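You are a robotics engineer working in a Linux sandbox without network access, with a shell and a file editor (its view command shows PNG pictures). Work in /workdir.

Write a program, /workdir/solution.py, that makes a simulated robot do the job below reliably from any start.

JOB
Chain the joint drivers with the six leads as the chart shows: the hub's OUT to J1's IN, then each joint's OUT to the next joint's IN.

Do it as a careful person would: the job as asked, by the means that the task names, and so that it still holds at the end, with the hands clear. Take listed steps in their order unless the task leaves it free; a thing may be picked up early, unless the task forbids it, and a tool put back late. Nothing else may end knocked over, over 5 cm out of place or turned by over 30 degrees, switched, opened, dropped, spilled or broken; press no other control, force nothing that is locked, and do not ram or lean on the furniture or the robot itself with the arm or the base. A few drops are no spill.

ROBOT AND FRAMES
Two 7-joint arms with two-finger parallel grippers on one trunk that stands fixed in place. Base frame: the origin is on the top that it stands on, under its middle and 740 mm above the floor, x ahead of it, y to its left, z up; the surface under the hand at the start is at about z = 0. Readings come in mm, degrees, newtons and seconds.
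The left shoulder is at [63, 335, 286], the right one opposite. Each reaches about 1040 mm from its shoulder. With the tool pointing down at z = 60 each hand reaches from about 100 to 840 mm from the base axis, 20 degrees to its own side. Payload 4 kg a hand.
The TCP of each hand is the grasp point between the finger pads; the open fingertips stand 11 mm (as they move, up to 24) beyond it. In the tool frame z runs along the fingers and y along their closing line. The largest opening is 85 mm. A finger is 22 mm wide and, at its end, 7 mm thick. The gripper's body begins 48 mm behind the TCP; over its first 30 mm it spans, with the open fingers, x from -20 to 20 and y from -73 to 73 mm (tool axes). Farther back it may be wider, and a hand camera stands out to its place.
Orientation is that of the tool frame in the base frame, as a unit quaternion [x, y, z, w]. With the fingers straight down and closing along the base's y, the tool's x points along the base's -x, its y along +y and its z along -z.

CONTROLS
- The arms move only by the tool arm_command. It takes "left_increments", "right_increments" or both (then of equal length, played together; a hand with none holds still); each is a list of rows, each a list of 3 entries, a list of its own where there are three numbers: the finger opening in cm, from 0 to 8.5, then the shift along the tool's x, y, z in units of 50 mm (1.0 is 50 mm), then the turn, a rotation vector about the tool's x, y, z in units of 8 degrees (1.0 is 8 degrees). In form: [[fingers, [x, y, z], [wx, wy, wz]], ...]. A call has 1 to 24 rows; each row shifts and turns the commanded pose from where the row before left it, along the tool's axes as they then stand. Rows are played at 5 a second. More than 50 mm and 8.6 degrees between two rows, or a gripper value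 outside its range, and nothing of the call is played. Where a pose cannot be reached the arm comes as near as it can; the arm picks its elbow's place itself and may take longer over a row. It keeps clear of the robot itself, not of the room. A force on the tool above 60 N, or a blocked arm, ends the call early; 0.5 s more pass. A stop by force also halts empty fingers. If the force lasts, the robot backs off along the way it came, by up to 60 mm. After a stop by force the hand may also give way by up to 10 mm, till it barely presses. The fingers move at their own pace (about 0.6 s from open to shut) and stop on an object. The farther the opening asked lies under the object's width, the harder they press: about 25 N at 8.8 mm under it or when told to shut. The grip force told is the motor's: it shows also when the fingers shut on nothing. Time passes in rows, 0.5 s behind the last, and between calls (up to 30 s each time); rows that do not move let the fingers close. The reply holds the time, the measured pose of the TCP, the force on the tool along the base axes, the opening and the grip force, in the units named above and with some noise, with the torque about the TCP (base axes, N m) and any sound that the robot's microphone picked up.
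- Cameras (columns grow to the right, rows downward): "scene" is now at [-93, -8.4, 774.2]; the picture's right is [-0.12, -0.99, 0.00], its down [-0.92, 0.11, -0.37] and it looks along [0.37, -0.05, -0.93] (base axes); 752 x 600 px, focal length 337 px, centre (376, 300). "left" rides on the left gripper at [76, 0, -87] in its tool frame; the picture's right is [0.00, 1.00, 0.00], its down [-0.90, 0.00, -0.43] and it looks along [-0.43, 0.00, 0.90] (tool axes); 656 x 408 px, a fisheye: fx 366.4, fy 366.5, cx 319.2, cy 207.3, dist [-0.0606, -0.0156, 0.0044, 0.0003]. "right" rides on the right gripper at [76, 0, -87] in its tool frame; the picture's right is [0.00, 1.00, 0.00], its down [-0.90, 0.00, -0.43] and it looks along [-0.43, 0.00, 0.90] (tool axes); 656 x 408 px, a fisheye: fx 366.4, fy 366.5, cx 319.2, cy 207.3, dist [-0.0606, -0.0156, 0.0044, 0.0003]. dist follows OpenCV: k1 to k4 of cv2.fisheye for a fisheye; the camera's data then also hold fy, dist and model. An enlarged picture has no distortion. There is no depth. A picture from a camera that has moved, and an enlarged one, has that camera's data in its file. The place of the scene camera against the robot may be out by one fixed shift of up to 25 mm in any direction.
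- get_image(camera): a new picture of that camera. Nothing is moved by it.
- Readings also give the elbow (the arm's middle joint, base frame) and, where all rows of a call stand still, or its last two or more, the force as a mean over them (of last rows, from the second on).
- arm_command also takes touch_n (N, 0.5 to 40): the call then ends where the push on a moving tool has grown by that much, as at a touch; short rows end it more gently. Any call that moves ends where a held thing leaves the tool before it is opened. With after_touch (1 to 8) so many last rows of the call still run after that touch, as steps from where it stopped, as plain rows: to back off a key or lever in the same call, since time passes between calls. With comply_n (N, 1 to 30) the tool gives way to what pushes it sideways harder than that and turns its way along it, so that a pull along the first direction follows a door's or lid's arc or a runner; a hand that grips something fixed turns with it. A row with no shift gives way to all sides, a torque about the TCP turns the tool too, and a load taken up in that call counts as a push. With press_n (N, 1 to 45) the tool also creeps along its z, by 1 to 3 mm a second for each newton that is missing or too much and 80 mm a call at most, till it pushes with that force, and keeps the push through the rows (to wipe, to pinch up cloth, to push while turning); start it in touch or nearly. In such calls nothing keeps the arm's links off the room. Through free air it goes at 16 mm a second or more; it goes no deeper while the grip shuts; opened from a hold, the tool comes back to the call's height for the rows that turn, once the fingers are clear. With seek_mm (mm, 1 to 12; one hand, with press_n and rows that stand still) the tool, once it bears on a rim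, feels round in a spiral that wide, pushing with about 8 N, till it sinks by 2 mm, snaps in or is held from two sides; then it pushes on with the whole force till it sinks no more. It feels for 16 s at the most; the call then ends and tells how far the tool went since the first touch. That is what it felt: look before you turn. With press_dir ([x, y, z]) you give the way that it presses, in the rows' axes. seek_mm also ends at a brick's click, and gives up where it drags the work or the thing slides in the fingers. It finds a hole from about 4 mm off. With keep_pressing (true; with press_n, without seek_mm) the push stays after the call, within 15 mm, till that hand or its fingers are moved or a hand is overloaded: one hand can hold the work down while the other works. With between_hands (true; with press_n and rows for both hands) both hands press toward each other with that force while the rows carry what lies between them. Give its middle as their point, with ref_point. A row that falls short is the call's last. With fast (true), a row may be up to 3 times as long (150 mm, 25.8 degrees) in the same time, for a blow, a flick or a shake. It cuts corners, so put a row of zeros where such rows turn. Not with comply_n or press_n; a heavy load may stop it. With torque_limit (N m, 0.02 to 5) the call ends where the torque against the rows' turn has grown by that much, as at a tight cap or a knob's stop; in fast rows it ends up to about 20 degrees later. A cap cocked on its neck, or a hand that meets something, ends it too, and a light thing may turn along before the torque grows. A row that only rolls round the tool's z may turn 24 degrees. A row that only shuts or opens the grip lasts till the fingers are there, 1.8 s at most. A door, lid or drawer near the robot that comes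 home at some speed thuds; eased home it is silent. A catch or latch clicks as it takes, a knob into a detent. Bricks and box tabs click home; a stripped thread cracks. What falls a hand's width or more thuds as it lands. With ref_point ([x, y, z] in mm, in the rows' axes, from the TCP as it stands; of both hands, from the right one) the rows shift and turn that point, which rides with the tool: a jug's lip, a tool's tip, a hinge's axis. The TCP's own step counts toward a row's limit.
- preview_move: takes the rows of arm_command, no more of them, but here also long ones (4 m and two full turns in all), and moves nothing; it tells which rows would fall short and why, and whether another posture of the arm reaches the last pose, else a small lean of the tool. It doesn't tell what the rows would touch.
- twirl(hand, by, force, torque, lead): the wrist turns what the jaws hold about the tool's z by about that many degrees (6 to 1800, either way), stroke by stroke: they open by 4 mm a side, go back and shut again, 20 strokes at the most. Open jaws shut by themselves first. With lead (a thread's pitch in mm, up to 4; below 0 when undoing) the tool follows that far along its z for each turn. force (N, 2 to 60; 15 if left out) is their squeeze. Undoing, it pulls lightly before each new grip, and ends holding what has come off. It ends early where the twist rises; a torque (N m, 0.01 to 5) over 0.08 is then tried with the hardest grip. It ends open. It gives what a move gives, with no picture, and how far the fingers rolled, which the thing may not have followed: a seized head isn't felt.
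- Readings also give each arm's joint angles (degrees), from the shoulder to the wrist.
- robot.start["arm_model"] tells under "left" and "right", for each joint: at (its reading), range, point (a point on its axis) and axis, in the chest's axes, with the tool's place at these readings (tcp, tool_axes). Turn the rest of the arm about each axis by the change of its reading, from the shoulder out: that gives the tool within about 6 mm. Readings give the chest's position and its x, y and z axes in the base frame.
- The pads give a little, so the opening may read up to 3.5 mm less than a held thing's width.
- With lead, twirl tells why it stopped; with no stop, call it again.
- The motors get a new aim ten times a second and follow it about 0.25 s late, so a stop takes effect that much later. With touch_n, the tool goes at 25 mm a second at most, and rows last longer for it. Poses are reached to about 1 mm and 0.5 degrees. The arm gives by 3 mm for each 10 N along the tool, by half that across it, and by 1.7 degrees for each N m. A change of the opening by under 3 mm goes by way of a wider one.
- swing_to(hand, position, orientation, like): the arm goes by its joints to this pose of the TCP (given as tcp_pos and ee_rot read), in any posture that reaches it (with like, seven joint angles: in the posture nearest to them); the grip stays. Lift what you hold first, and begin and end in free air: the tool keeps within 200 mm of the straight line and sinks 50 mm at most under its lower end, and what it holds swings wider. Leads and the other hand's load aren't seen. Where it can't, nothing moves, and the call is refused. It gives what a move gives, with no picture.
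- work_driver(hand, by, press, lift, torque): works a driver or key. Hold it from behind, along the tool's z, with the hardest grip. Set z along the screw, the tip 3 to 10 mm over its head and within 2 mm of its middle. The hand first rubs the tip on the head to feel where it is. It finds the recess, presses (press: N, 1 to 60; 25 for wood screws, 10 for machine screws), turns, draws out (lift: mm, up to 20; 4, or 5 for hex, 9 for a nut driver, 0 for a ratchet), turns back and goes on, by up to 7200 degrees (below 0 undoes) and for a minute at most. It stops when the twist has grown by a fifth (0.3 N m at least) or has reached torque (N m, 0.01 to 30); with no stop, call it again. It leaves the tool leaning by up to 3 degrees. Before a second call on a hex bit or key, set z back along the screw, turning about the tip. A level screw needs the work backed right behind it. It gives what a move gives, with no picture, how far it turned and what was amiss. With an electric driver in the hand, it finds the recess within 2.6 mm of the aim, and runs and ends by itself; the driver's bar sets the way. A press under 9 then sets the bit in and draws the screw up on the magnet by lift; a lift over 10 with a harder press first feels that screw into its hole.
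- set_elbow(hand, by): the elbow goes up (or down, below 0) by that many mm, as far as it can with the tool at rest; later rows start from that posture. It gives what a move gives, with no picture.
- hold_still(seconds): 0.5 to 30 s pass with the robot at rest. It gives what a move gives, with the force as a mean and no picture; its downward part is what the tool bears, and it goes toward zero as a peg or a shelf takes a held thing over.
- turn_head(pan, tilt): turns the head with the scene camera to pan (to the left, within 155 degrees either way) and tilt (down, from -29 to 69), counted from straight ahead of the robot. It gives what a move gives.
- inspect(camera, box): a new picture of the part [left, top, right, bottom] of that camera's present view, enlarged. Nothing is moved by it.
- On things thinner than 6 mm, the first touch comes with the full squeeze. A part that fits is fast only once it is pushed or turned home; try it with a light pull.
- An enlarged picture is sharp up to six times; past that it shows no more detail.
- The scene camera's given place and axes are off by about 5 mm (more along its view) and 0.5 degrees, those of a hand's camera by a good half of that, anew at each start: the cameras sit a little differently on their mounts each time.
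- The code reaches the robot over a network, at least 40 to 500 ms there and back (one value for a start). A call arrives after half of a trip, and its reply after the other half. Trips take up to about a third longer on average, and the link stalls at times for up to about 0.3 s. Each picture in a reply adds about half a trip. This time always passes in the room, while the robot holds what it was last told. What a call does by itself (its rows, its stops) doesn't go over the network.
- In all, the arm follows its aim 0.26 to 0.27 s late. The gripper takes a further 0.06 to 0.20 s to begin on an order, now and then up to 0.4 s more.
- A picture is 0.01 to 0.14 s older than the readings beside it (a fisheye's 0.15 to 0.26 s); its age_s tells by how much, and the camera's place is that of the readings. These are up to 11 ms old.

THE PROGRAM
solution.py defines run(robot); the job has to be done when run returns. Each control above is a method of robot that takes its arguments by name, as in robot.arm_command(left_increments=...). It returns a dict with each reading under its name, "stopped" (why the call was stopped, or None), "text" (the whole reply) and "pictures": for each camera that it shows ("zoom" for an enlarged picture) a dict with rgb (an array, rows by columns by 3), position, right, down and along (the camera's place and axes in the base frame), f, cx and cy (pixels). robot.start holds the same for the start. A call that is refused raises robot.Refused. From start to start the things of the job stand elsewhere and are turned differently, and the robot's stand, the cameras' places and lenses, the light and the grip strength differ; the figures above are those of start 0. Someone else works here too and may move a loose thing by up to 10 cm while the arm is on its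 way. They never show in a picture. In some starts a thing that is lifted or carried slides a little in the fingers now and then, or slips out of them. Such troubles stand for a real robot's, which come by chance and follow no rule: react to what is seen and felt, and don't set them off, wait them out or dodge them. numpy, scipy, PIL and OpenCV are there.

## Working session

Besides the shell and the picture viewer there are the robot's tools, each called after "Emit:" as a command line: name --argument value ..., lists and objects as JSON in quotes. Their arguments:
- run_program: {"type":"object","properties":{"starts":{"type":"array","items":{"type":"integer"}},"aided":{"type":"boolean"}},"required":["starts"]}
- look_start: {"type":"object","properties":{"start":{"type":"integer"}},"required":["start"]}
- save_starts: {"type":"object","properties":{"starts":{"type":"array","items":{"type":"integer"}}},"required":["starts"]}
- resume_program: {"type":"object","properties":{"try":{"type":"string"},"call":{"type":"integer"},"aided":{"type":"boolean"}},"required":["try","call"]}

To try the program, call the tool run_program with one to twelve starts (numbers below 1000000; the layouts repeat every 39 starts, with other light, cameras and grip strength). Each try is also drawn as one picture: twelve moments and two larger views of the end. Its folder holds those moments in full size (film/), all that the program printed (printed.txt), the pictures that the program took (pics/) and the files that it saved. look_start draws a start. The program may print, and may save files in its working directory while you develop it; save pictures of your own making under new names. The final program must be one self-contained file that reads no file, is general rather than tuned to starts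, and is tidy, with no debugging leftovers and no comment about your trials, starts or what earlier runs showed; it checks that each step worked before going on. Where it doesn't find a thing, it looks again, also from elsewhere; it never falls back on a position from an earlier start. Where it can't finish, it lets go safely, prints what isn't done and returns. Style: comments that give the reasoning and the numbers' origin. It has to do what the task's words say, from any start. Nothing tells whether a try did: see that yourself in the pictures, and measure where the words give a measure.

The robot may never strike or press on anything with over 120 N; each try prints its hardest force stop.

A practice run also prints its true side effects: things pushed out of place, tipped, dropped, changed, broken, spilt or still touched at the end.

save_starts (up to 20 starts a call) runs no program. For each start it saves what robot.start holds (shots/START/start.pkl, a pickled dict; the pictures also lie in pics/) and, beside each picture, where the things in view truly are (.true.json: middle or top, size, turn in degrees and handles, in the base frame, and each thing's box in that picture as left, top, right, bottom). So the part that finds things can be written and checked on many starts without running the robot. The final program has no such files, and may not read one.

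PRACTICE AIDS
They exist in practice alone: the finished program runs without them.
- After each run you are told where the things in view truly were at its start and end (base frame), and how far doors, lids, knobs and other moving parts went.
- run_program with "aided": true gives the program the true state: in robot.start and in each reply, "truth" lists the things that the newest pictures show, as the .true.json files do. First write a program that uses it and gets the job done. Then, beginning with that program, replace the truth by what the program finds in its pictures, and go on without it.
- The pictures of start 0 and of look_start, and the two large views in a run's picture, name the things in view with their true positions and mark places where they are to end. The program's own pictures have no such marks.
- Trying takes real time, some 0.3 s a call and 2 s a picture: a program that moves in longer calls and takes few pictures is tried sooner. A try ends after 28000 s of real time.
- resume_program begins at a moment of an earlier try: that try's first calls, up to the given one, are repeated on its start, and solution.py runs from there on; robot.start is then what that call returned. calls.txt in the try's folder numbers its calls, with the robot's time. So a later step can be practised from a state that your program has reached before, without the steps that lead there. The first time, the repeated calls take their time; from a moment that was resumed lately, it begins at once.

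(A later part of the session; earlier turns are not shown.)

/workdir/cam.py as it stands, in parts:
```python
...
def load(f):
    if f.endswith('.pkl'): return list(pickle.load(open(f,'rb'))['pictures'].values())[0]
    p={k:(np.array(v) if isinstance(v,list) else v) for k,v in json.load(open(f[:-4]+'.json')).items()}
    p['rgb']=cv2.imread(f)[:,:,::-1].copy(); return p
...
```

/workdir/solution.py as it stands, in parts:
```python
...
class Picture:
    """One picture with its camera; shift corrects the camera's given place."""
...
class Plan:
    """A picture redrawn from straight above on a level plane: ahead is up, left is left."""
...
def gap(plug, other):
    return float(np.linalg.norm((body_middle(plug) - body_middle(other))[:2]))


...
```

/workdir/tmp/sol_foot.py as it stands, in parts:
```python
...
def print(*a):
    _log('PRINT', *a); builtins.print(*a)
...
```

Emit:
run_program --starts '[1075,1076,1077,1078,1079,1080,1081,1082,1083,1084,1085,1086]'

```text
start 1075: the program ran to its end; ended at 652 s after 490 calls; force stops 0; side effects: none; picture: runs/043_start1075/film.png
truly, at the start (base frame, mm): red lead middle [31.0, 278.0, 3.0]; red plug middle [138.0, 294.0, 7.0], turned -95.0 degrees; red plug middle [134.0, 243.0, 7.0], turned -95.0 degrees; white lead middle [52.0, 122.0, 3.0]; white plug middle [145.0, 177.0, 7.0], turned -73.0 degrees; white plug middle [160.0, 127.0, 7.0], turned -73.0 degrees; blue lead middle [107.0, 42.0, 3.0]; blue plug middle [214.0, 66.0, 7.0], turned -89.0 degrees; blue plug middle [211.0, 14.0, 7.0], turned -96.0 degrees; yellow lead middle [39.0, -49.0, 3.0]; yellow plug middle [142.0, -27.0, 7.0], turned -92.0 degrees; yellow plug middle [146.0, -75.0, 7.0], turned -96.0 degrees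; green lead middle [125.0, -129.0, 3.0]; green plug middle [231.0, -108.0, 7.0], turned -92.0 degrees; green plug middle [229.0, -159.0, 7.0], turned -95.0 degrees; purple lead middle [47.0, -203.0, 3.0]
truly, at the end (base frame, mm): red lead middle [157.0, -226.0, 19.0]; red plug middle [257.0, -164.0, 40.0], turned -90.0 degrees; red plug middle [257.0, -286.0, 40.0], turned -90.0 degrees; white lead middle [160.0, 171.0, 21.0]; white plug middle [257.0, 248.0, 40.0], turned -90.0 degrees; white plug middle [257.0, 94.0, 40.0], turned -90.0 degrees; blue lead middle [156.0, 119.0, 21.0]; blue plug middle [257.0, 180.0, 40.0], turned -90.0 degrees; blue plug middle [257.0, 58.0, 40.0], turned -90.0 degrees; yellow lead middle [170.0, 34.0, 25.0]; yellow plug middle [257.0, 144.0, 40.0], turned -90.0 degrees; yellow plug middle [257.0, -78.0, 40.0], turned -90.0 degrees; green lead middle [157.0, -53.0, 21.0]; green plug middle [257.0, 8.0, 40.0], turned -90.0 degrees; green plug middle [257.0, -114.0, 40.0], turned -90.0 degrees; purple lead middle [169.0, -139.0, 27.0]
The chain is complete.

start 1076: the program ran to its end; ended at 758 s after 454 calls; force stops 0; side effects: none; picture: runs/043_start1076/film.png
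truly, at the start (base frame, mm): red lead middle [116.0, 227.0, 3.0]; red plug middle [224.0, 216.0, 7.0], turned -109.0 degrees; red plug middle [206.0, 167.0, 7.0], turned -109.0 degrees; white lead middle [66.0, 93.0, 3.0]; white plug middle [168.0, 127.0, 7.0], turned -86.0 degrees; white plug middle [172.0, 76.0, 7.0], turned -86.0 degrees; blue lead middle [98.0, -26.0, 3.0]; blue plug middle [198.0, 2.0, 7.0], turned -80.0 degrees; blue plug middle [207.0, -49.0, 7.0], turned -81.0 degrees; yellow lead middle [50.0, -136.0, 3.0]; yellow plug middle [134.0, -66.0, 7.0], turned -63.0 degrees; yellow plug middle [154.0, -113.0, 7.0], turned -66.0 degrees; green lead middle [116.0, -236.0, 9.0]; green plug middle [211.0, -187.0, 7.0], turned -77.0 degrees; green plug middle [223.0, -238.0, 7.0], turned -77.0 degrees; purple lead middle [19.0, -223.0, 3.0]
truly, at the end (base frame, mm): red lead middle [157.0, -276.0, 19.0]; red plug middle [257.0, -214.0, 40.0], turned -90.0 degrees; red plug middle [257.0, -336.0, 40.0], turned -90.0 degrees; white lead middle [160.0, 122.0, 21.0]; white plug middle [257.0, 198.0, 40.0], turned -90.0 degrees; white plug middle [257.0, 44.0, 40.0], turned -90.0 degrees; blue lead middle [158.0, 79.0, 21.0]; blue plug middle [257.0, 130.0, 40.0], turned -90.0 degrees; blue plug middle [257.0, 8.0, 40.0], turned -90.0 degrees; yellow lead middle [169.0, -17.0, 25.0]; yellow plug middle [257.0, 94.0, 40.0], turned -90.0 degrees; yellow plug middle [257.0, -128.0, 40.0], turned -90.0 degrees; green lead middle [157.0, -103.0, 23.0]; green plug middle [257.0, -42.0, 40.0], turned -90.0 degrees; green plug middle [257.0, -164.0, 40.0], turned -90.0 degrees; purple lead middle [168.0, -189.0, 30.0]
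The chain is complete.

start 1077: the program ran to its end; ended at 746 s after 430 calls; force stops 0; side effects: none; picture: runs/043_start1077/film.png
truly, at the start (base frame, mm): red lead middle [42.0, 252.0, 3.0]; red plug middle [150.0, 246.0, 7.0], turned -107.0 degrees; red plug middle [135.0, 196.0, 7.0], turned -107.0 degrees; white lead middle [100.0, 123.0, 3.0]; white plug middle [208.0, 117.0, 7.0], turned -107.0 degrees; white plug middle [193.0, 68.0, 7.0], turned -107.0 degrees; blue lead middle [60.0, -12.0, 3.0]; blue plug middle [167.0, 7.0, 7.0], turned -94.0 degrees; blue plug middle [164.0, -45.0, 7.0], turned -94.0 degrees; yellow lead middle [66.0, -99.0, 3.0]; yellow plug middle [174.0, -95.0, 7.0], turned -102.0 degrees; yellow plug middle [163.0, -146.0, 7.0], turned -102.0 degrees; green lead middle [93.0, -220.0, 3.0]; green plug middle [197.0, -200.0, 7.0], turned -89.0 degrees; green plug middle [198.0, -252.0, 7.0], turned -89.0 degrees; purple lead middle [-59.0, -238.0, 2.0]
truly, at the end (base frame, mm): red lead middle [157.0, -276.0, 20.0]; red plug middle [257.0, -214.0, 40.0], turned -90.0 degrees; red plug middle [257.0, -336.0, 40.0], turned -90.0 degrees; white lead middle [160.0, 121.0, 21.0]; white plug middle [257.0, 198.0, 40.0], turned -90.0 degrees; white plug middle [257.0, 44.0, 40.0], turned -90.0 degrees; blue lead middle [156.0, 70.0, 21.0]; blue plug middle [257.0, 130.0, 40.0], turned -90.0 degrees; blue plug middle [257.0, 8.0, 40.0], turned -90.0 degrees; yellow lead middle [169.0, -16.0, 26.0]; yellow plug middle [257.0, 94.0, 40.0], turned -90.0 degrees; yellow plug middle [257.0, -128.0, 40.0], turned -90.0 degrees; green lead middle [157.0, -98.0, 22.0]; green plug middle [257.0, -42.0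, 40.0], turned -90.0 degrees; green plug middle [257.0, -164.0, 40.0], turned -90.0 degrees; purple lead middle [169.0, -189.0, 28.0]
The chain is complete.

start 1078: the program ran to its end; ended at 661 s after 525 calls; force stops 0; side effects: none; picture: runs/043_start1078/film.png
truly, at the start (base frame, mm): red lead middle [56.0, 256.0, 3.0]; red plug middle [160.0, 228.0, 7.0], turned -119.0 degrees; red plug middle [135.0, 182.0, 7.0], turned -119.0 degrees; white lead middle [113.0, 121.0, 3.0]; white plug middle [222.0, 125.0, 7.0], turned -102.0 degrees; white plug middle [211.0, 74.0, 7.0], turned -102.0 degrees; blue lead middle [85.0, -28.0, 3.0]; blue plug middle [189.0, 2.0, 7.0], turned -88.0 degrees; blue plug middle [191.0, -50.0, 7.0], turned -88.0 degrees; yellow lead middle [117.0, -107.0, 3.0]; yellow plug middle [222.0, -82.0, 7.0], turned -90.0 degrees; yellow plug middle [222.0, -134.0, 7.0], turned -90.0 degrees; green lead middle [113.0, -229.0, 3.0]; green plug middle [212.0, -186.0, 7.0], turned -81.0 degrees; green plug middle [220.0, -238.0, 7.0], turned -81.0 degrees; purple lead middle [78.0, -365.0, 3.0]
truly, at the end (base frame, mm): red lead middle [157.0, -276.0, 19.0]; red plug middle [257.0, -214.0, 40.0], turned -90.0 degrees; red plug middle [257.0, -336.0, 39.0], turned -90.0 degrees; white lead middle [160.0, 121.0, 21.0]; white plug middle [257.0, 198.0, 40.0], turned -90.0 degrees; white plug middle [257.0, 44.0, 40.0], turned -90.0 degrees; blue lead middle [156.0, 70.0, 21.0]; blue plug middle [257.0, 130.0, 40.0], turned -90.0 degrees; blue plug middle [257.0, 8.0, 40.0], turned -90.0 degrees; yellow lead middle [170.0, -16.0, 25.0]; yellow plug middle [257.0, 94.0, 40.0], turned -90.0 degrees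; yellow plug middle [257.0, -128.0, 40.0], turned -90.0 degrees; green lead middle [157.0, -103.0, 22.0]; green plug middle [257.0, -42.0, 40.0], turned -90.0 degrees; green plug middle [257.0, -164.0, 40.0], turned -90.0 degrees; purple lead middle [169.0, -189.0, 27.0]
The chain is complete.

start 1079: the program ran to its end; ended at 3248 s after 2097 calls; force stops 0; side effects: none; picture: runs/043_start1079/film.png
truly, at the start (base frame, mm): red lead middle [-2.0, 260.0, 3.0]; red plug middle [107.0, 259.0, 7.0], turned -104.0 degrees; red plug middle [94.0, 209.0, 7.0], turned -104.0 degrees; white lead middle [47.0, 103.0, 3.0]; white plug middle [142.0, 155.0, 7.0], turned -75.0 degrees; white plug middle [155.0, 105.0, 7.0], turned -75.0 degrees; blue lead middle [40.0, 35.0, 4.0]; blue plug middle [146.0, 63.0, 7.0], turned -88.0 degrees; blue plug middle [144.0, 12.0, 7.0], turned -91.0 degrees; yellow lead middle [12.0, -20.0, 4.0]; yellow plug middle [115.0, -38.0, 7.0], turned -114.0 degrees; yellow plug middle [103.0, -84.0, 7.0], turned -113.0 degrees; green lead middle [24.0, -170.0, 3.0]; green plug middle [125.0, -129.0, 7.0], turned -82.0 degrees; green plug middle [132.0, -181.0, 7.0], turned -82.0 degrees; purple lead middle [61.0, -298.0, 3.0]
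truly, at the end (base frame, mm): red lead middle [177.0, -207.0, 28.0]; red plug middle [207.0, -164.0, 41.0], turned -90.0 degrees; red plug middle [207.0, -286.0, 40.0], turned -91.0 degrees; white lead middle [110.0, 176.0, 21.0]; white plug middle [207.0, 248.0, 40.0], turned -90.0 degrees; white plug middle [207.0, 94.0, 40.0], turned -90.0 degrees; blue lead middle [119.0, 119.0, 23.0]; blue plug middle [207.0, 180.0, 40.0], turned -90.0 degrees; blue plug middle [207.0, 58.0, 40.0], turned -90.0 degrees; yellow lead middle [120.0, 39.0, 25.0]; yellow plug middle [207.0, 144.0, 40.0], turned -90.0 degrees; yellow plug middle [207.0, -78.0, 40.0], turned -91.0 degrees; green lead middle [107.0, -52.0, 21.0]; green plug middle [207.0, 8.0, 40.0], turned -90.0 degrees; green plug middle [207.0, -114.0, 40.0], turned -90.0 degrees; purple lead middle [120.0, -137.0, 24.0]
The chain is complete.

start 1080: the program ran to its end; ended at 702 s after 372 calls; force stops 0; side effects: none; picture: runs/043_start1080/film.png
truly, at the start (base frame, mm): red lead middle [19.0, 95.0, 5.0]; red plug middle [98.0, 172.0, 7.0], turned -62.0 degrees; red plug middle [129.0, 113.0, 7.0], turned -66.0 degrees; white lead middle [23.0, 56.0, 5.0]; white plug middle [135.0, 48.0, 7.0], turned -107.0 degrees; white plug middle [111.0, 0.0, 7.0], turned -106.0 degrees; blue lead middle [121.0, 56.0, 3.0]; blue plug middle [224.0, 23.0, 7.0], turned -121.0 degrees; blue plug middle [197.0, -21.0, 7.0], turned -121.0 degrees; yellow lead middle [119.0, -154.0, 3.0]; yellow plug middle [217.0, -107.0, 7.0], turned -79.0 degrees; yellow plug middle [228.0, -158.0, 7.0], turned -79.0 degrees; green lead middle [104.0, -255.0, 3.0]; green plug middle [203.0, -210.0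, 7.0], turned -80.0 degrees; green plug middle [212.0, -261.0, 7.0], turned -80.0 degrees; purple lead middle [121.0, -416.0, 3.0]
truly, at the end (base frame, mm): red lead middle [158.0, -327.0, 19.0]; red plug middle [257.0, -264.0, 40.0], turned -90.0 degrees; red plug middle [257.0, -386.0, 40.0], turned -90.0 degrees; white lead middle [159.0, 73.0, 23.0]; white plug middle [257.0, 148.0, 40.0], turned -90.0 degrees; white plug middle [257.0, -6.0, 40.0], turned -91.0 degrees; blue lead middle [157.0, 19.0, 21.0]; blue plug middle [257.0, 80.0, 40.0], turned -90.0 degrees; blue plug middle [257.0, -42.0, 40.0], turned -90.0 degrees; yellow lead middle [170.0, -67.0, 25.0]; yellow plug middle [257.0, 44.0, 40.0], turned -90.0 degrees; yellow plug middle [257.0, -178.0, 40.0], turned -90.0 degrees; green lead middle [157.0, -153.0, 21.0]; green plug middle [257.0, -92.0, 40.0], turned -90.0 degrees; green plug middle [257.0, -214.0, 40.0], turned -90.0 degrees; purple lead middle [169.0, -239.0, 27.0]
The chain is complete.

start 1081: the program ran to its end; ended at 749 s after 525 calls; force stops 0; side effects: none; picture: runs/043_start1081/film.png
truly, at the start (base frame, mm): red lead middle [76.0, 229.0, 3.0]; red plug middle [177.0, 269.0, 7.0], turned -82.0 degrees; red plug middle [184.0, 218.0, 7.0], turned -82.0 degrees; white lead middle [79.0, 42.0, 5.0]; white plug middle [163.0, 113.0, 7.0], turned -64.0 degrees; white plug middle [182.0, 65.0, 7.0], turned -65.0 degrees; blue lead middle [85.0, -23.0, 4.0]; blue plug middle [188.0, 9.0, 7.0], turned -85.0 degrees; blue plug middle [193.0, -35.0, 7.0], turned -83.0 degrees; yellow lead middle [113.0, -130.0, 3.0]; yellow plug middle [210.0, -95.0, 7.0], turned -75.0 degrees; yellow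 plug middle [224.0, -145.0, 7.0], turned -75.0 degrees; green lead middle [25.0, -181.0, 3.0]; green plug middle [133.0, -176.0, 7.0], turned -102.0 degrees; green plug middle [123.0, -227.0, 7.0], turned -102.0 degrees; purple lead middle [61.0, -283.0, 3.0]
truly, at the end (base frame, mm): red lead middle [157.0, -277.0, 20.0]; red plug middle [257.0, -214.0, 40.0], turned -90.0 degrees; red plug middle [257.0, -336.0, 40.0], turned -90.0 degrees; white lead middle [159.0, 121.0, 23.0]; white plug middle [257.0, 198.0, 40.0], turned -90.0 degrees; white plug middle [257.0, 44.0, 40.0], turned -90.0 degrees; blue lead middle [157.0, 70.0, 21.0]; blue plug middle [257.0, 130.0, 40.0], turned -90.0 degrees; blue plug middle [257.0, 8.0, 40.0], turned -90.0 degrees; yellow lead middle [170.0, -13.0, 26.0]; yellow plug middle [257.0, 94.0, 40.0], turned -90.0 degrees; yellow plug middle [257.0, -128.0, 40.0], turned -90.0 degrees; green lead middle [157.0, -103.0, 22.0]; green plug middle [257.0, -42.0, 40.0], turned -90.0 degrees; green plug middle [257.0, -164.0, 40.0], turned -90.0 degrees; purple lead middle [169.0, -189.0, 28.0]
The chain is complete.

start 1082: the program ran to its end; ended at 1123 s after 796 calls; force stops 0; side effects: none; picture: runs/043_start1082/film.png
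truly, at the start (base frame, mm): red lead middle [35.0, 142.0, 3.0]; red plug middle [110.0, 221.0, 7.0], turned -57.0 degrees; red plug middle [138.0, 177.0, 7.0], turned -57.0 degrees; white lead middle [42.0, 67.0, 3.0]; white plug middle [139.0, 116.0, 7.0], turned -77.0 degrees; white plug middle [150.0, 65.0, 7.0], turned -77.0 degrees; blue lead middle [108.0, 10.0, 3.0]; blue plug middle [215.0, 27.0, 7.0], turned -94.0 degrees; blue plug middle [211.0, -25.0, 7.0], turned -98.0 degrees; yellow lead middle [105.0, -62.0, 3.0]; yellow plug middle [213.0, -84.0, 7.0], turned -113.0 degrees; yellow plug middle [187.0, -129.0, 7.0], turned -116.0 degrees; green lead middle [-10.0, -130.0, 3.0]; green plug middle [98.0, -118.0, 7.0], turned -98.0 degrees; green plug middle [91.0, -169.0, 7.0], turned -98.0 degrees; purple lead middle [50.0, -298.0, 3.0]
truly, at the end (base frame, mm): red lead middle [173.0, -259.0, 28.0]; red plug middle [257.0, -336.0, 40.0], turned 89.0 degrees; red plug middle [257.0, -214.0, 40.0], turned -90.0 degrees; white lead middle [160.0, 122.0, 20.0]; white plug middle [257.0, 198.0, 40.0], turned -89.0 degrees; white plug middle [257.0, 44.0, 40.0], turned -90.0 degrees; blue lead middle [157.0, 69.0, 21.0]; blue plug middle [257.0, 130.0, 40.0], turned -90.0 degrees; blue plug middle [257.0, 8.0, 40.0], turned -90.0 degrees; yellow lead middle [170.0, -17.0, 24.0]; yellow plug middle [257.0, 94.0, 40.0], turned -90.0 degrees; yellow plug middle [257.0, -128.0, 40.0], turned -90.0 degrees; green lead middle [157.0, -103.0, 21.0]; green plug middle [257.0, -42.0, 40.0], turned -90.0 degrees; green plug middle [257.0, -164.0, 40.0], turned -90.0 degrees; purple lead middle [170.0, -189.0, 26.0]
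The chain is complete.

start 1083: the program ran to its end; ended at 790 s after 456 calls; force stops 0; side effects: none; picture: runs/043_start1083/film.png
truly, at the start (base frame, mm): red lead middle [88.0, 267.0, 3.0]; red plug middle [196.0, 263.0, 7.0], turned -106.0 degrees; red plug middle [182.0, 213.0, 7.0], turned -106.0 degrees; white lead middle [102.0, 159.0, 3.0]; white plug middle [210.0, 164.0, 7.0], turned -101.0 degrees; white plug middle [200.0, 113.0, 7.0], turned -101.0 degrees; blue lead middle [93.0, 8.0, 3.0]; blue plug middle [189.0, 57.0, 7.0], turned -77.0 degrees; blue plug middle [201.0, 7.0, 7.0], turned -77.0 degrees; yellow lead middle [30.0, -80.0, 3.0]; yellow plug middle [137.0, -59.0, 7.0], turned -92.0 degrees; yellow plug middle [135.0, -110.0, 7.0], turned -92.0 degrees; green lead middle [18.0, -195.0, 3.0]; green plug middle [127.0, -193.0, 7.0], turned -103.0 degrees; green plug middle [115.0, -243.0, 7.0], turned -103.0 degrees; purple lead middle [85.0, -301.0, 3.0]
truly, at the end (base frame, mm): red lead middle [157.0, -276.0, 19.0]; red plug middle [257.0, -214.0, 40.0], turned -90.0 degrees; red plug middle [257.0, -336.0, 40.0], turned -90.0 degrees; white lead middle [159.0, 122.0, 23.0]; white plug middle [257.0, 198.0, 40.0], turned -90.0 degrees; white plug middle [257.0, 44.0, 40.0], turned -90.0 degrees; blue lead middle [157.0, 68.0, 21.0]; blue plug middle [257.0, 130.0, 40.0], turned -90.0 degrees; blue plug middle [257.0, 8.0, 40.0], turned -90.0 degrees; yellow lead middle [169.0, -16.0, 26.0]; yellow plug middle [257.0, 94.0, 40.0], turned -90.0 degrees; yellow plug middle [257.0, -128.0, 40.0], turned -90.0 degrees; green lead middle [157.0, -102.0, 22.0]; green plug middle [257.0, -42.0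, 40.0], turned -90.0 degrees; green plug middle [257.0, -164.0, 40.0], turned -90.0 degrees; purple lead middle [169.0, -189.0, 28.0]
The chain is complete.

start 1084: the program ran to its end; ended at 815 s after 571 calls; force stops 0; side effects: none; picture: runs/043_start1084/film.png
truly, at the start (base frame, mm): red lead middle [92.0, 151.0, 4.0]; red plug middle [184.0, 204.0, 7.0], turned -75.0 degrees; red plug middle [197.0, 174.0, 7.0], turned -64.0 degrees; white lead middle [100.0, 121.0, 5.0]; white plug middle [209.0, 104.0, 7.0], turned -112.0 degrees; white plug middle [186.0, 61.0, 7.0], turned -110.0 degrees; blue lead middle [97.0, -28.0, 3.0]; blue plug middle [198.0, 12.0, 7.0], turned -82.0 degrees; blue plug middle [205.0, -40.0, 7.0], turned -83.0 degrees; yellow lead middle [94.0, -62.0, 6.0]; yellow plug middle [209.0, -98.0, 7.0], turned -116.0 degrees; yellow plug middle [140.0, -157.0, 7.0], turned -134.0 degrees; green lead middle [33.0, -251.0, 6.0]; green plug middle [123.0, -203.0, 8.0], turned 127.0 degrees; green plug middle [132.0, -232.0, 7.0], turned 92.0 degrees; purple lead middle [107.0, -211.0, 3.0]
truly, at the end (base frame, mm): red lead middle [185.0, -309.0, 28.0]; red plug middle [257.0, -214.0, 40.0], turned -90.0 degrees; red plug middle [257.0, -336.0, 41.0], turned -90.0 degrees; white lead middle [159.0, 123.0, 23.0]; white plug middle [257.0, 198.0, 40.0], turned -90.0 degrees; white plug middle [257.0, 44.0, 40.0], turned -90.0 degrees; blue lead middle [157.0, 68.0, 21.0]; blue plug middle [257.0, 130.0, 40.0], turned -90.0 degrees; blue plug middle [257.0, 8.0, 40.0], turned -90.0 degrees; yellow lead middle [171.0, -17.0, 25.0]; yellow plug middle [257.0, 94.0, 40.0], turned -89.0 degrees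; yellow plug middle [257.0, -128.0, 40.0], turned -91.0 degrees; green lead middle [165.0, -90.0, 30.0]; green plug middle [257.0, -164.0, 40.0], turned 90.0 degrees; green plug middle [257.0, -42.0, 40.0], turned 92.0 degrees; purple lead middle [169.0, -186.0, 29.0]
The chain is complete.

start 1085: the program ran to its end; ended at 744 s after 435 calls; force stops 0; side effects: none; picture: runs/043_start1085/film.png
truly, at the start (base frame, mm): red lead middle [96.0, 158.0, 3.0]; red plug middle [181.0, 226.0, 7.0], turned -65.0 degrees; red plug middle [203.0, 179.0, 7.0], turned -65.0 degrees; white lead middle [111.0, 57.0, 3.0]; white plug middle [204.0, 113.0, 7.0], turned -73.0 degrees; white plug middle [219.0, 64.0, 7.0], turned -73.0 degrees; blue lead middle [38.0, -23.0, 3.0]; blue plug middle [139.0, 18.0, 7.0], turned -82.0 degrees; blue plug middle [146.0, -34.0, 7.0], turned -82.0 degrees; yellow lead middle [31.0, -118.0, 3.0]; yellow plug middle [137.0, -94.0, 7.0], turned -91.0 degrees; yellow plug middle [136.0, -146.0, 7.0], turned -91.0 degrees; green lead middle [100.0, -189.0, 3.0]; green plug middle [203.0, -151.0, 7.0], turned -87.0 degrees; green plug middle [205.0, -203.0, 7.0], turned -87.0 degrees; purple lead middle [69.0, -374.0, 3.0]
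truly, at the end (base frame, mm): red lead middle [158.0, -277.0, 19.0]; red plug middle [257.0, -214.0, 40.0], turned -90.0 degrees; red plug middle [257.0, -336.0, 40.0], turned -90.0 degrees; white lead middle [160.0, 122.0, 21.0]; white plug middle [257.0, 198.0, 40.0], turned -90.0 degrees; white plug middle [257.0, 44.0, 40.0], turned -90.0 degrees; blue lead middle [157.0, 69.0, 21.0]; blue plug middle [257.0, 130.0, 40.0], turned -90.0 degrees; blue plug middle [257.0, 8.0, 40.0], turned -90.0 degrees; yellow lead middle [170.0, -17.0, 25.0]; yellow plug middle [257.0, 94.0, 40.0], turned -90.0 degrees; yellow plug middle [257.0, -128.0, 40.0], turned -90.0 degrees; green lead middle [157.0, -106.0, 21.0]; green plug middle [257.0, -42.0, 40.0], turned -90.0 degrees; green plug middle [257.0, -164.0, 40.0], turned -90.0 degrees; purple lead middle [169.0, -190.0, 27.0]
The chain is complete.

start 1086: the program ran to its end; ended at 785 s after 505 calls; force stops 0; side effects: none; picture: runs/043_start1086/film.png
truly, at the start (base frame, mm): red lead middle [98.0, 172.0, 3.0]; red plug middle [193.0, 225.0, 7.0], turned -75.0 degrees; red plug middle [207.0, 175.0, 7.0], turned -75.0 degrees; white lead middle [7.0, 16.0, 3.0]; white plug middle [109.0, 52.0, 7.0], turned -85.0 degrees; white plug middle [114.0, 1.0, 7.0], turned -85.0 degrees; blue lead middle [107.0, 90.0, 7.0]; blue plug middle [214.0, 94.0, 7.0], turned -103.0 degrees; blue plug middle [203.0, 44.0, 7.0], turned -103.0 degrees; yellow lead middle [102.0, -36.0, 3.0]; yellow plug middle [213.0, -33.0, 7.0], turned -111.0 degrees; yellow plug middle [195.0, -82.0, 7.0], turned -111.0 degrees; green lead middle [20.0, -171.0, 4.0]; green plug middle [128.0, -168.0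, 7.0], turned -102.0 degrees; green plug middle [117.0, -219.0, 7.0], turned -103.0 degrees; purple lead middle [108.0, -203.0, 3.0]
truly, at the end (base frame, mm): red lead middle [157.0, -278.0, 18.0]; red plug middle [256.0, -214.0, 39.0], turned -90.0 degrees; red plug middle [257.0, -336.0, 40.0], turned -90.0 degrees; white lead middle [157.0, 71.0, 21.0]; white plug middle [257.0, 130.0, 40.0], turned -90.0 degrees; white plug middle [257.0, 8.0, 40.0], turned -90.0 degrees; blue lead middle [160.0, 119.0, 20.0]; blue plug middle [257.0, 198.0, 40.0], turned -90.0 degrees; blue plug middle [257.0, 44.0, 40.0], turned -90.0 degrees; yellow lead middle [170.0, -19.0, 27.0]; yellow plug middle [257.0, 94.0, 40.0], turned -90.0 degrees; yellow plug middle [257.0, -128.0, 40.0], turned -90.0 degrees; green lead middle [159.0, -102.0, 18.0]; green plug middle [257.0, -42.0, 40.0], turned -90.0 degrees; green plug middle [257.0, -164.0, 39.0], turned -91.0 degrees; purple lead middle [170.0, -189.0, 23.0]
The chain is complete.
```

```bash
cd /workdir && python3 endcheck.py tmp/end_g.png 043_start107{5,6,7,8,9} 043_start1080; python3 endcheck.py tmp/end_h.png 043_start108{1,2,3,4,5,6}; ls -la solution.py; ls runs/043_start1079 | head; cat runs/043_start10*/printed.txt | head -40
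```

```text
-rw-r--r-- 1 agent agent 85737 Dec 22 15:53 solution.py
calls.txt
film
film.png
pics
printed.txt
solution.py
The chain is complete.
The chain is complete.
The chain is complete.
The chain is complete.
The chain is complete.
The chain is complete.
The chain is complete.
The chain is complete.
The chain is complete.
The chain is complete.
The chain is complete.
The chain is complete.
```

View /workdir/tmp/end_g.png

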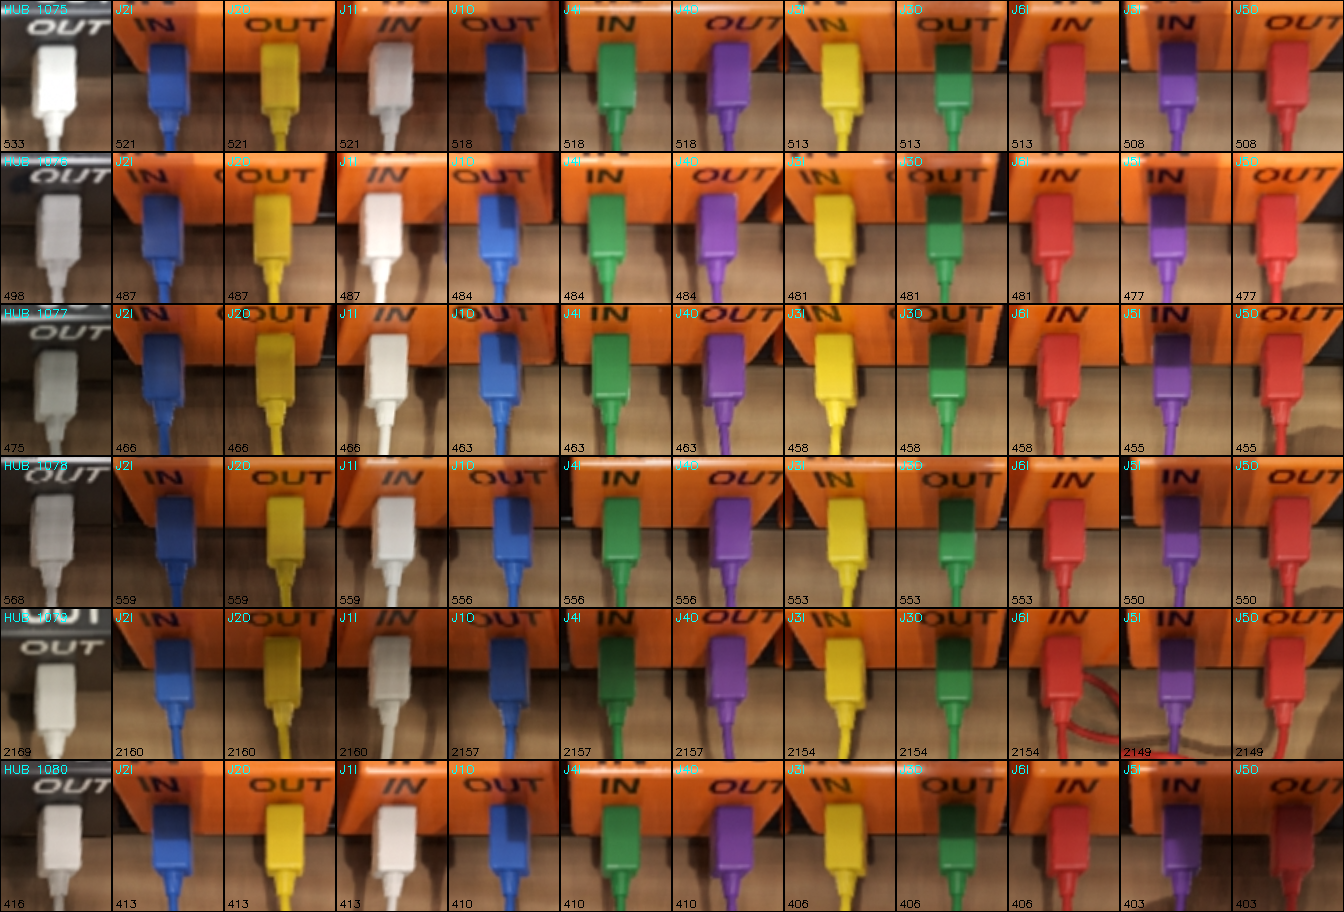

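View /workdir/tmp/end_h.png

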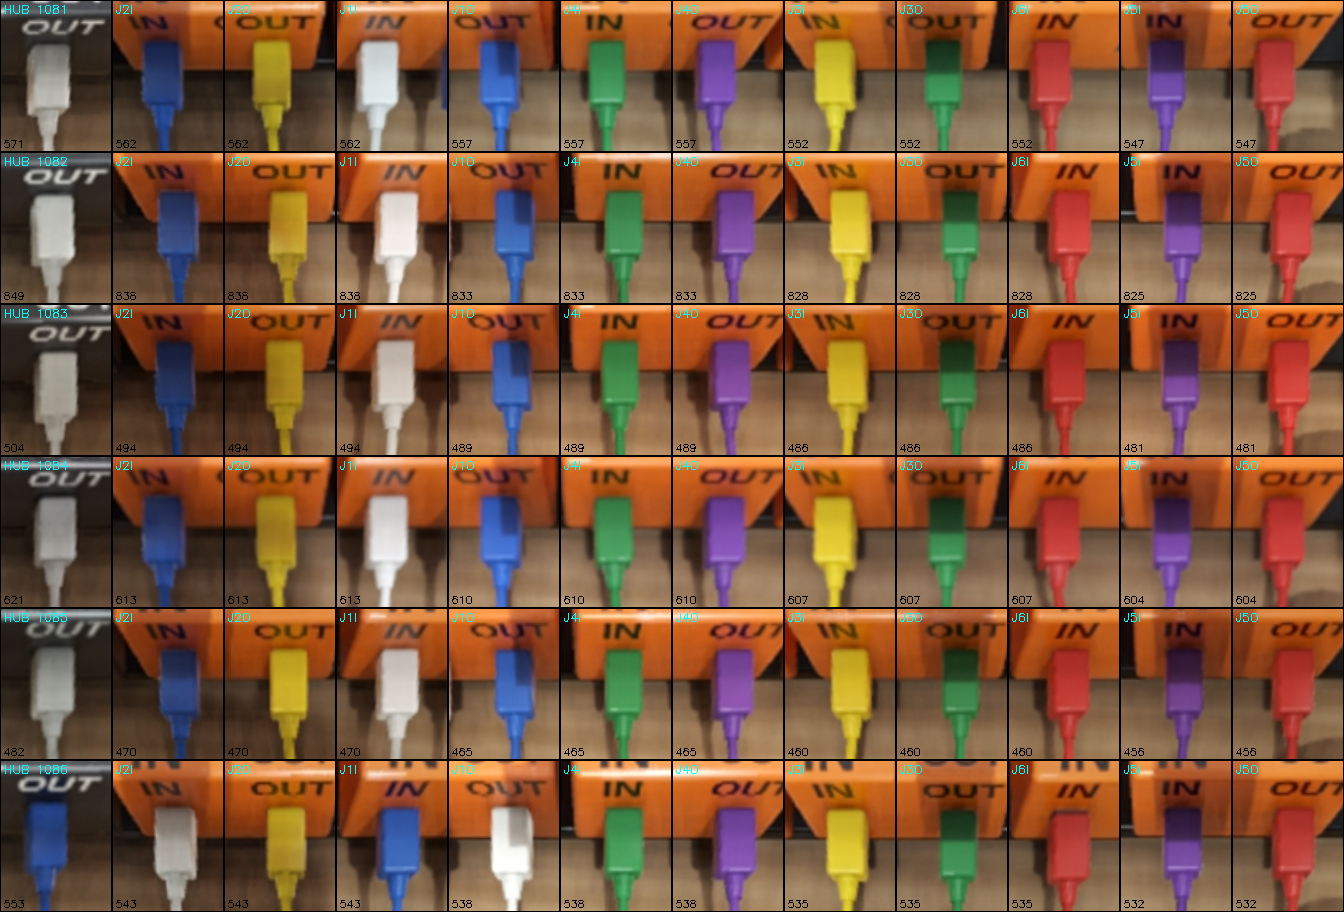

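View /workdir/runs/043_start1079/film.png

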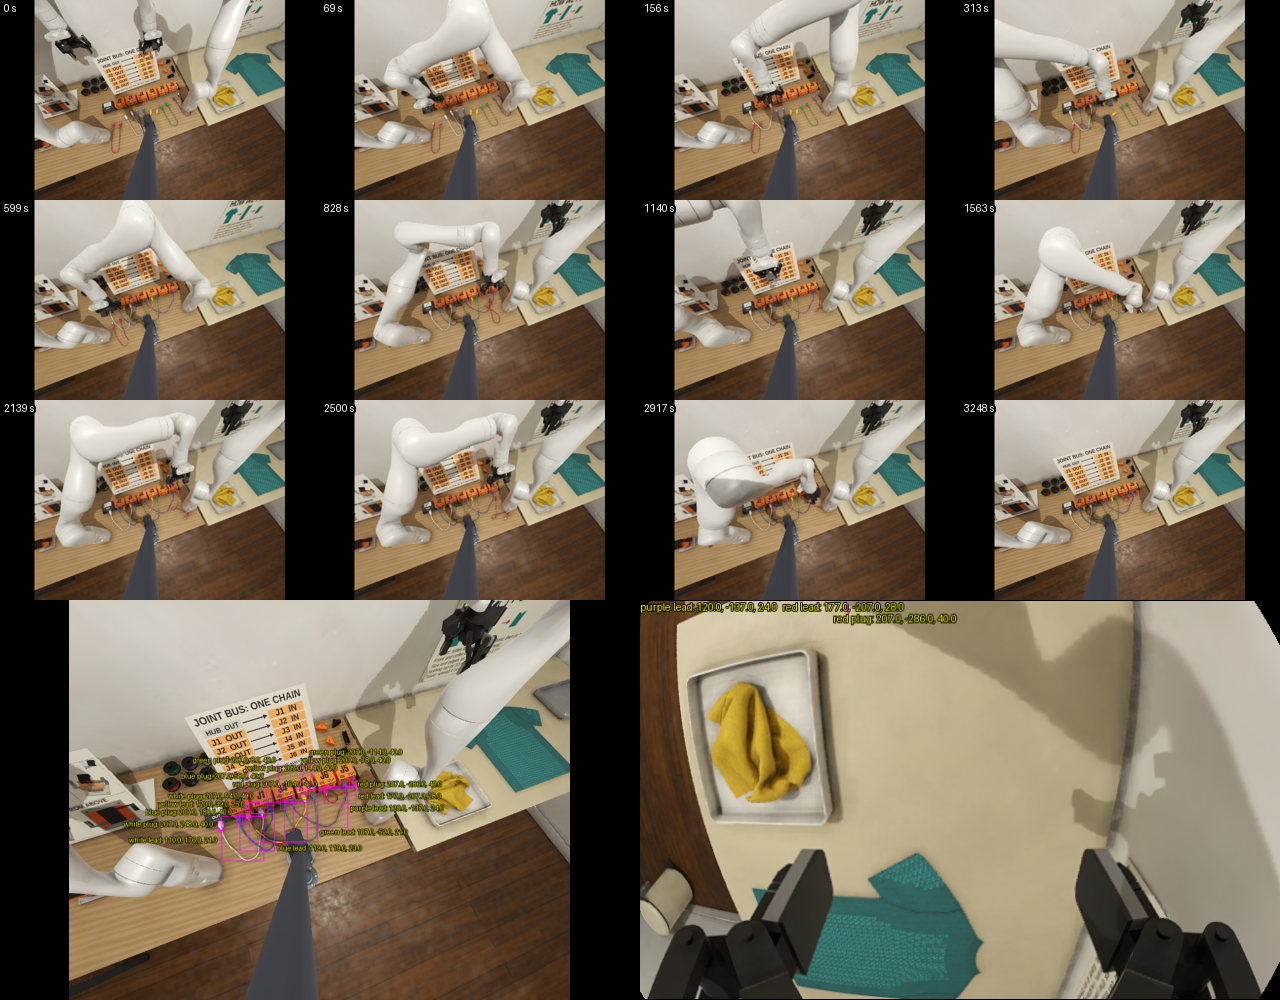

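```bash
cd /workdir && cat endcheck.py; ls runs/043_start1086/pics | tail -40; ls runs/043_start1086/film; echo; head -c 1500 runs/043_start1079/calls.txt; wc -l runs/043_start10*/calls.txt; cmp solution.py runs/043_start1079/solution.py && echo same
```

```text
"""Montage of the last hand-camera view of every socket in a try (own checking tool)."""
import sys, glob, json, os, numpy as np, cv2
from PIL import Image
import importlib.util
spec=importlib.util.spec_from_file_location('S','bak/solution_039.py'); S=importlib.util.module_from_spec(spec); spec.loader.exec_module(S)
SOCK=dict(HUB=258,J2I=190,J2O=154,J1I=104,J1O=68,J4I=18,J4O=-18,J3I=-68,J3O=-104,J6I=-154,J5I=-240,J5O=-276)
def geo(s):
    L=s%39
    return (218 if L in (4,8,9,10,13,21,26,35) else 268), (-110 if L in (21,27) else -10 if L in (4,8,9,12,13,14,22,26) else -60)
rows=[]
for name in sys.argv[2:]:
    d='runs/'+name; s=int(name.split('start')[1]); fx,my=geo(s)
    pics=[]
    for f in sorted(glob.glob(d+'/pics/*.png'),key=lambda f:int(os.path.basename(f).split('_')[0])):
        if 'left' in f or 'right' in f: pics.append((f,json.load(open(f[:-3]+'json'))))
    tiles=[]
    for k,a in SOCK.items():
        p=np.array([fx-10,my+a,46.]); tile=np.zeros((150,110,3),np.uint8)
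        for f,j in pics[::-1]:
            e=np.array(j['position'])
            if abs(e[1]-p[1])>75 or e[2]>300 or e[2]<170 or abs(e[0]-p[0])>120: continue
            j=dict(j,rgb=np.array(Image.open(f).convert('RGB'))); P=S.Picture(j)
            pl=S.Plan(P,p-[5,0,0],(59.7,43.7),0.4)
            if pl.seen.mean()<0.95: continue
            tile=np.ascontiguousarray(np.clip(pl.rgb,0,255).astype(np.uint8)[:150,:110])
            cv2.putText(tile,os.path.basename(f).split('_')[0],(2,146),0,0.35,(0,0,0),1); break
        cv2.putText(tile,k if k!='HUB' else 'HUB %d'%s,(2,12),0,0.4,(0,255,255),1)
        tiles.append(np.pad(tile,((1,1),(1,1),(0,0))))
    rows.append(np.hstack(tiles))
Image.fromarray(np.vstack(rows)).save(sys.argv[1])
352_left.json
352_left.png
357_left.json
357_left.png
363_left.json
363_left.png
382_left.json
382_left.png
387_left.json
387_left.png
392_left.json
392_left.png
413_left.json
413_left.png
424_right.json
424_right.png
430_right.json
430_right.png
468_left.json
468_left.png
471_left.json
471_left.png
477_left.json
477_left.png
503_left.json
503_left.png
507_left.json
507_left.png
527_left.json
527_left.png
532_left.json
532_left.png
535_left.json
535_left.png
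538_left.json
538_left.png
543_left.json
543_left.png
553_right.json
553_right.png
00_0s.png
01_34s.png
02_59s.png
03_96s.png
04_136s.png
05_195s.png
06_247s.png
07_342s.png
08_473s.png
09_618s.png
10_691s.png
11_785s.png

1 1.5 s arm_command
2 4.8 s swing_to
3 6.6 s arm_command
4 9.9 s swing_to
5 10.3 s get_image
6 10.9 s inspect
7 17.0 s swing_to
8 18.8 s arm_command
9 20.5 s arm_command
10 21.0 s get_image
11 21.6 s inspect
12 22.2 s preview_move
13 24.3 s arm_command
14 24.9 s get_image
15 25.4 s preview_move
16 27.5 s arm_command
17 28.6 s arm_command
18 30.0 s arm_command
19 30.4 s get_image
20 31.0 s preview_move
21 33.2 s arm_command
22 34.3 s arm_command
23 35.6 s arm_command
24 36.0 s get_image
25 38.3 s arm_command
26 40.9 s arm_command
27 46.8 s swing_to
28 52.6 s swing_to
29 54.6 s arm_command
30 56.3 s arm_command
31 56.7 s get_image
32 57.3 s inspect
33 57.9 s preview_move
34 60.1 s arm_command
35 60.6 s get_image
36 61.2 s preview_move
37 63.3 s arm_command
38 63.7 s get_image
39 64.3 s preview_move
40 66.5 s arm_command
41 67.6 s arm_command
42 68.9 s arm_command
43 69.3 s get_image
44 71.5 s preview_move
45 73.3 s arm_command
46 74.4 s arm_command
47 75.8 s arm_command
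48 76.2 s get_image
49 77.5 s preview_move
50 78.0 s preview_move
51 79.7 s arm_command
52 80.1 s get_image
53 81.3 s preview_move
54 83.3 s arm_command
55 86.8 s arm_command
56 89.0 s arm_command
57 92.1 s arm_command
58 94.7 s arm_command
59 96.0 s arm_command
60 99.3 s arm_command
61 101.5 s arm_command
62 103.4 s arm_command
63 106.9 s arm_command
64 108.0 s arm_command
65 109.3 s arm_command
66 109.8 s preview_move
67 111.1 s arm_command
68 111.6 s get_image
69 112.3 s preview_move
70 114.4 s arm_command
71   490 runs/043_start1075/calls.txt
   454 runs/043_start1076/calls.txt
   430 runs/043_start1077/calls.txt
   525 runs/043_start1078/calls.txt
  2097 runs/043_start1079/calls.txt
   372 runs/043_start1080/calls.txt
   525 runs/043_start1081/calls.txt
   796 runs/043_start1082/calls.txt
   456 runs/043_start1083/calls.txt
   571 runs/043_start1084/calls.txt
   435 runs/043_start1085/calls.txt
   505 runs/043_start1086/calls.txt
  7656 total
same
```

View /workdir/runs/043_start1086/film.png

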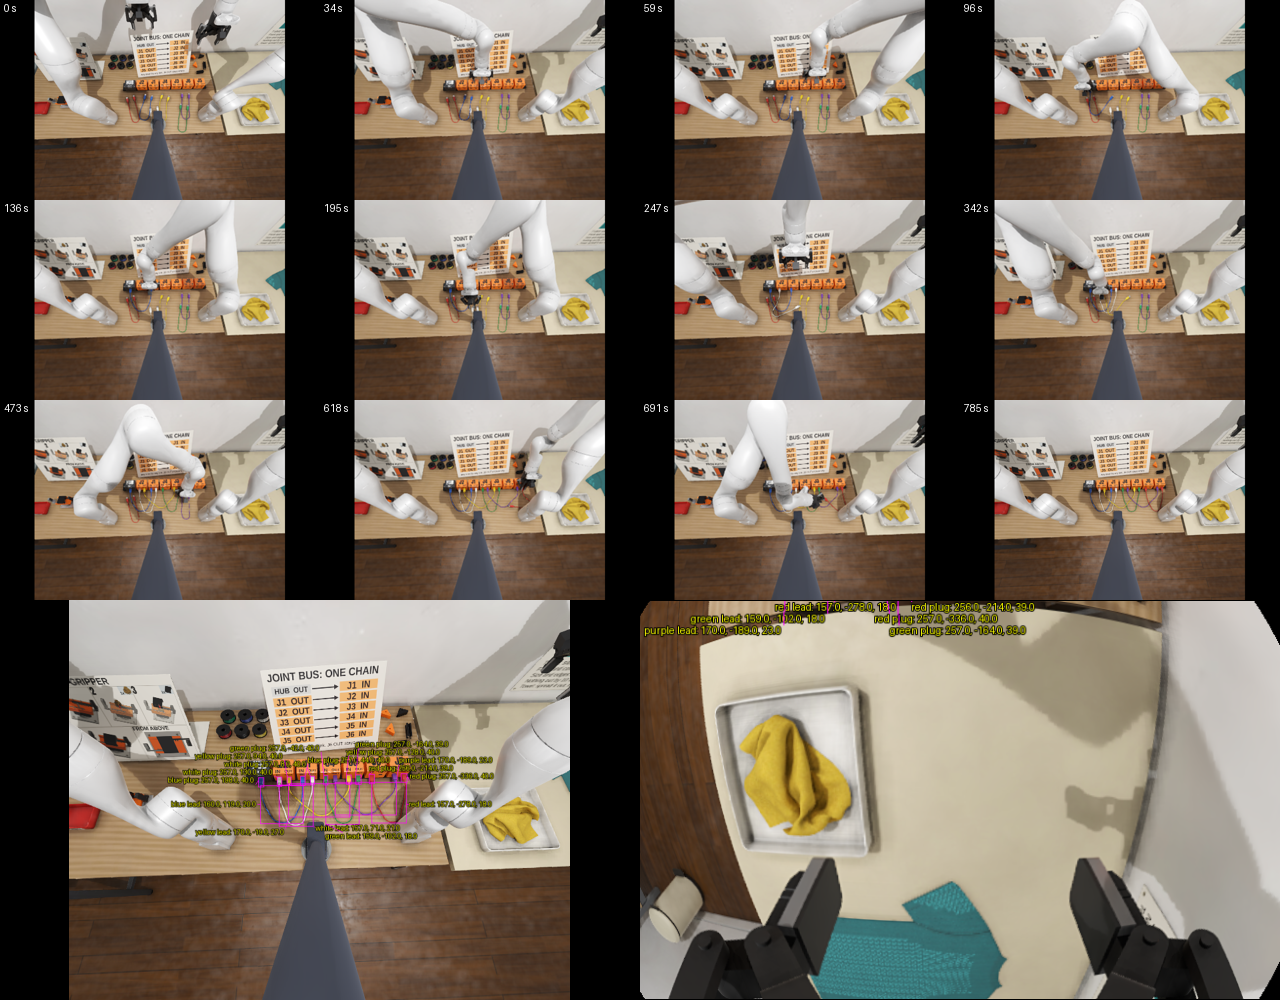

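```bash
cd /workdir && cat > tmp/gap.py <<'E'
import json,numpy as np,cv2,importlib.util
from PIL import Image
spec=importlib.util.spec_from_file_location('S','bak/solution_039.py'); S=importlib.util.module_from_spec(spec); spec.loader.exec_module(S)
d='runs/043_start1086/pics/'
tiles=[]
for f,ys in (('527_left',(-214,-164)),('532_left',(-214,-300)),('535_left',(-214,-164))):
    j=json.load(open(d+f+'.json')); j=dict(j,rgb=np.array(Image.open(d+f+'.png').convert('RGB'))); P=S.Picture(j)
    print(f,j['position'])
    for y in ys:
        pl=S.Plan(P,np.array([256,y,44.]),(50,30),0.14)
        t=np.ascontiguousarray(np.clip(pl.rgb,0,255).astype(np.uint8))
        cv2.putText(t,f'{f} {y}',(2,14),0,0.5,(0,255,255),1)
        tiles.append(np.pad(t,((1,1),(1,1),(0,0))))
Image.fromarray(np.hstack(tiles)).save('tmp/gap.png')
E
python3 tmp/gap.py; grep -n -i "snap\|click\|light pull\|tug" solution.py | head -40; sed -n 455,490p runs/043_start1086/calls.txt
```

```text
527_left [180.3, -214.4, 236.6]
532_left [180.1, -287.4, 237.0]
535_left [180.6, -165.0, 235.8]
5:and pushed into its socket until it snaps. Lengths are in mm, angles in degrees, and
1322:        """Push the held plug, which stands before the socket, home. True if it snapped in."""
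1324:        self.heard("snap")
1335:            if self.heard("snap") or entered and self.ease_in(grip, socket):
1343:        """Free a nose that has wedged part way in, as one does that is over 5 degrees askew. True if it snaps."""
1351:                if self.heard("snap"):
1355:        if self.heard("snap"):
1362:        return self.heard("snap")
1499:    def finish(self, move, snapped):
1501:        if snapped:
1545:        """Carry the held plug to its socket and push it home. True if it snapped in."""
1569:            self.heard("snap")
1571:            # One that only seemed to stand out doesn't snap. If in doubt it is drawn out and put in anew.
1572:            home = self.heard("snap") or out < 6
1598:        # A white plug mirrors its box and may seem 7 mm out, so unless something has popped, its snap counts for more.
455 704.4 s preview_move
456 705.8 s arm_command
457 706.0 s get_image
458 706.9 s preview_move
459 709.0 s arm_command
460 711.8 s arm_command
461 713.7 s arm_command
462 715.4 s arm_command
463 717.1 s arm_command
464 719.0 s arm_command
465 721.9 s arm_command
466 724.1 s arm_command
467 725.2 s arm_command
468 728.3 s arm_command
469 730.2 s arm_command
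470 732.5 s arm_command
471 735.7 s arm_command
472 735.9 s preview_move
473 737.5 s arm_command
474 738.4 s arm_command
475 739.4 s arm_command
476 739.6 s get_image
477 739.9 s preview_move
478 741.3 s arm_command
479 742.2 s arm_command
480 743.3 s arm_command
481 743.5 s get_image
482 743.7 s preview_move
483 745.4 s arm_command
484 745.6 s get_image
485 745.9 s preview_move
486 747.5 s arm_command
487 747.8 s get_image
488 748.1 s preview_move
489 749.7 s arm_command
490 750.6 s arm_command
```

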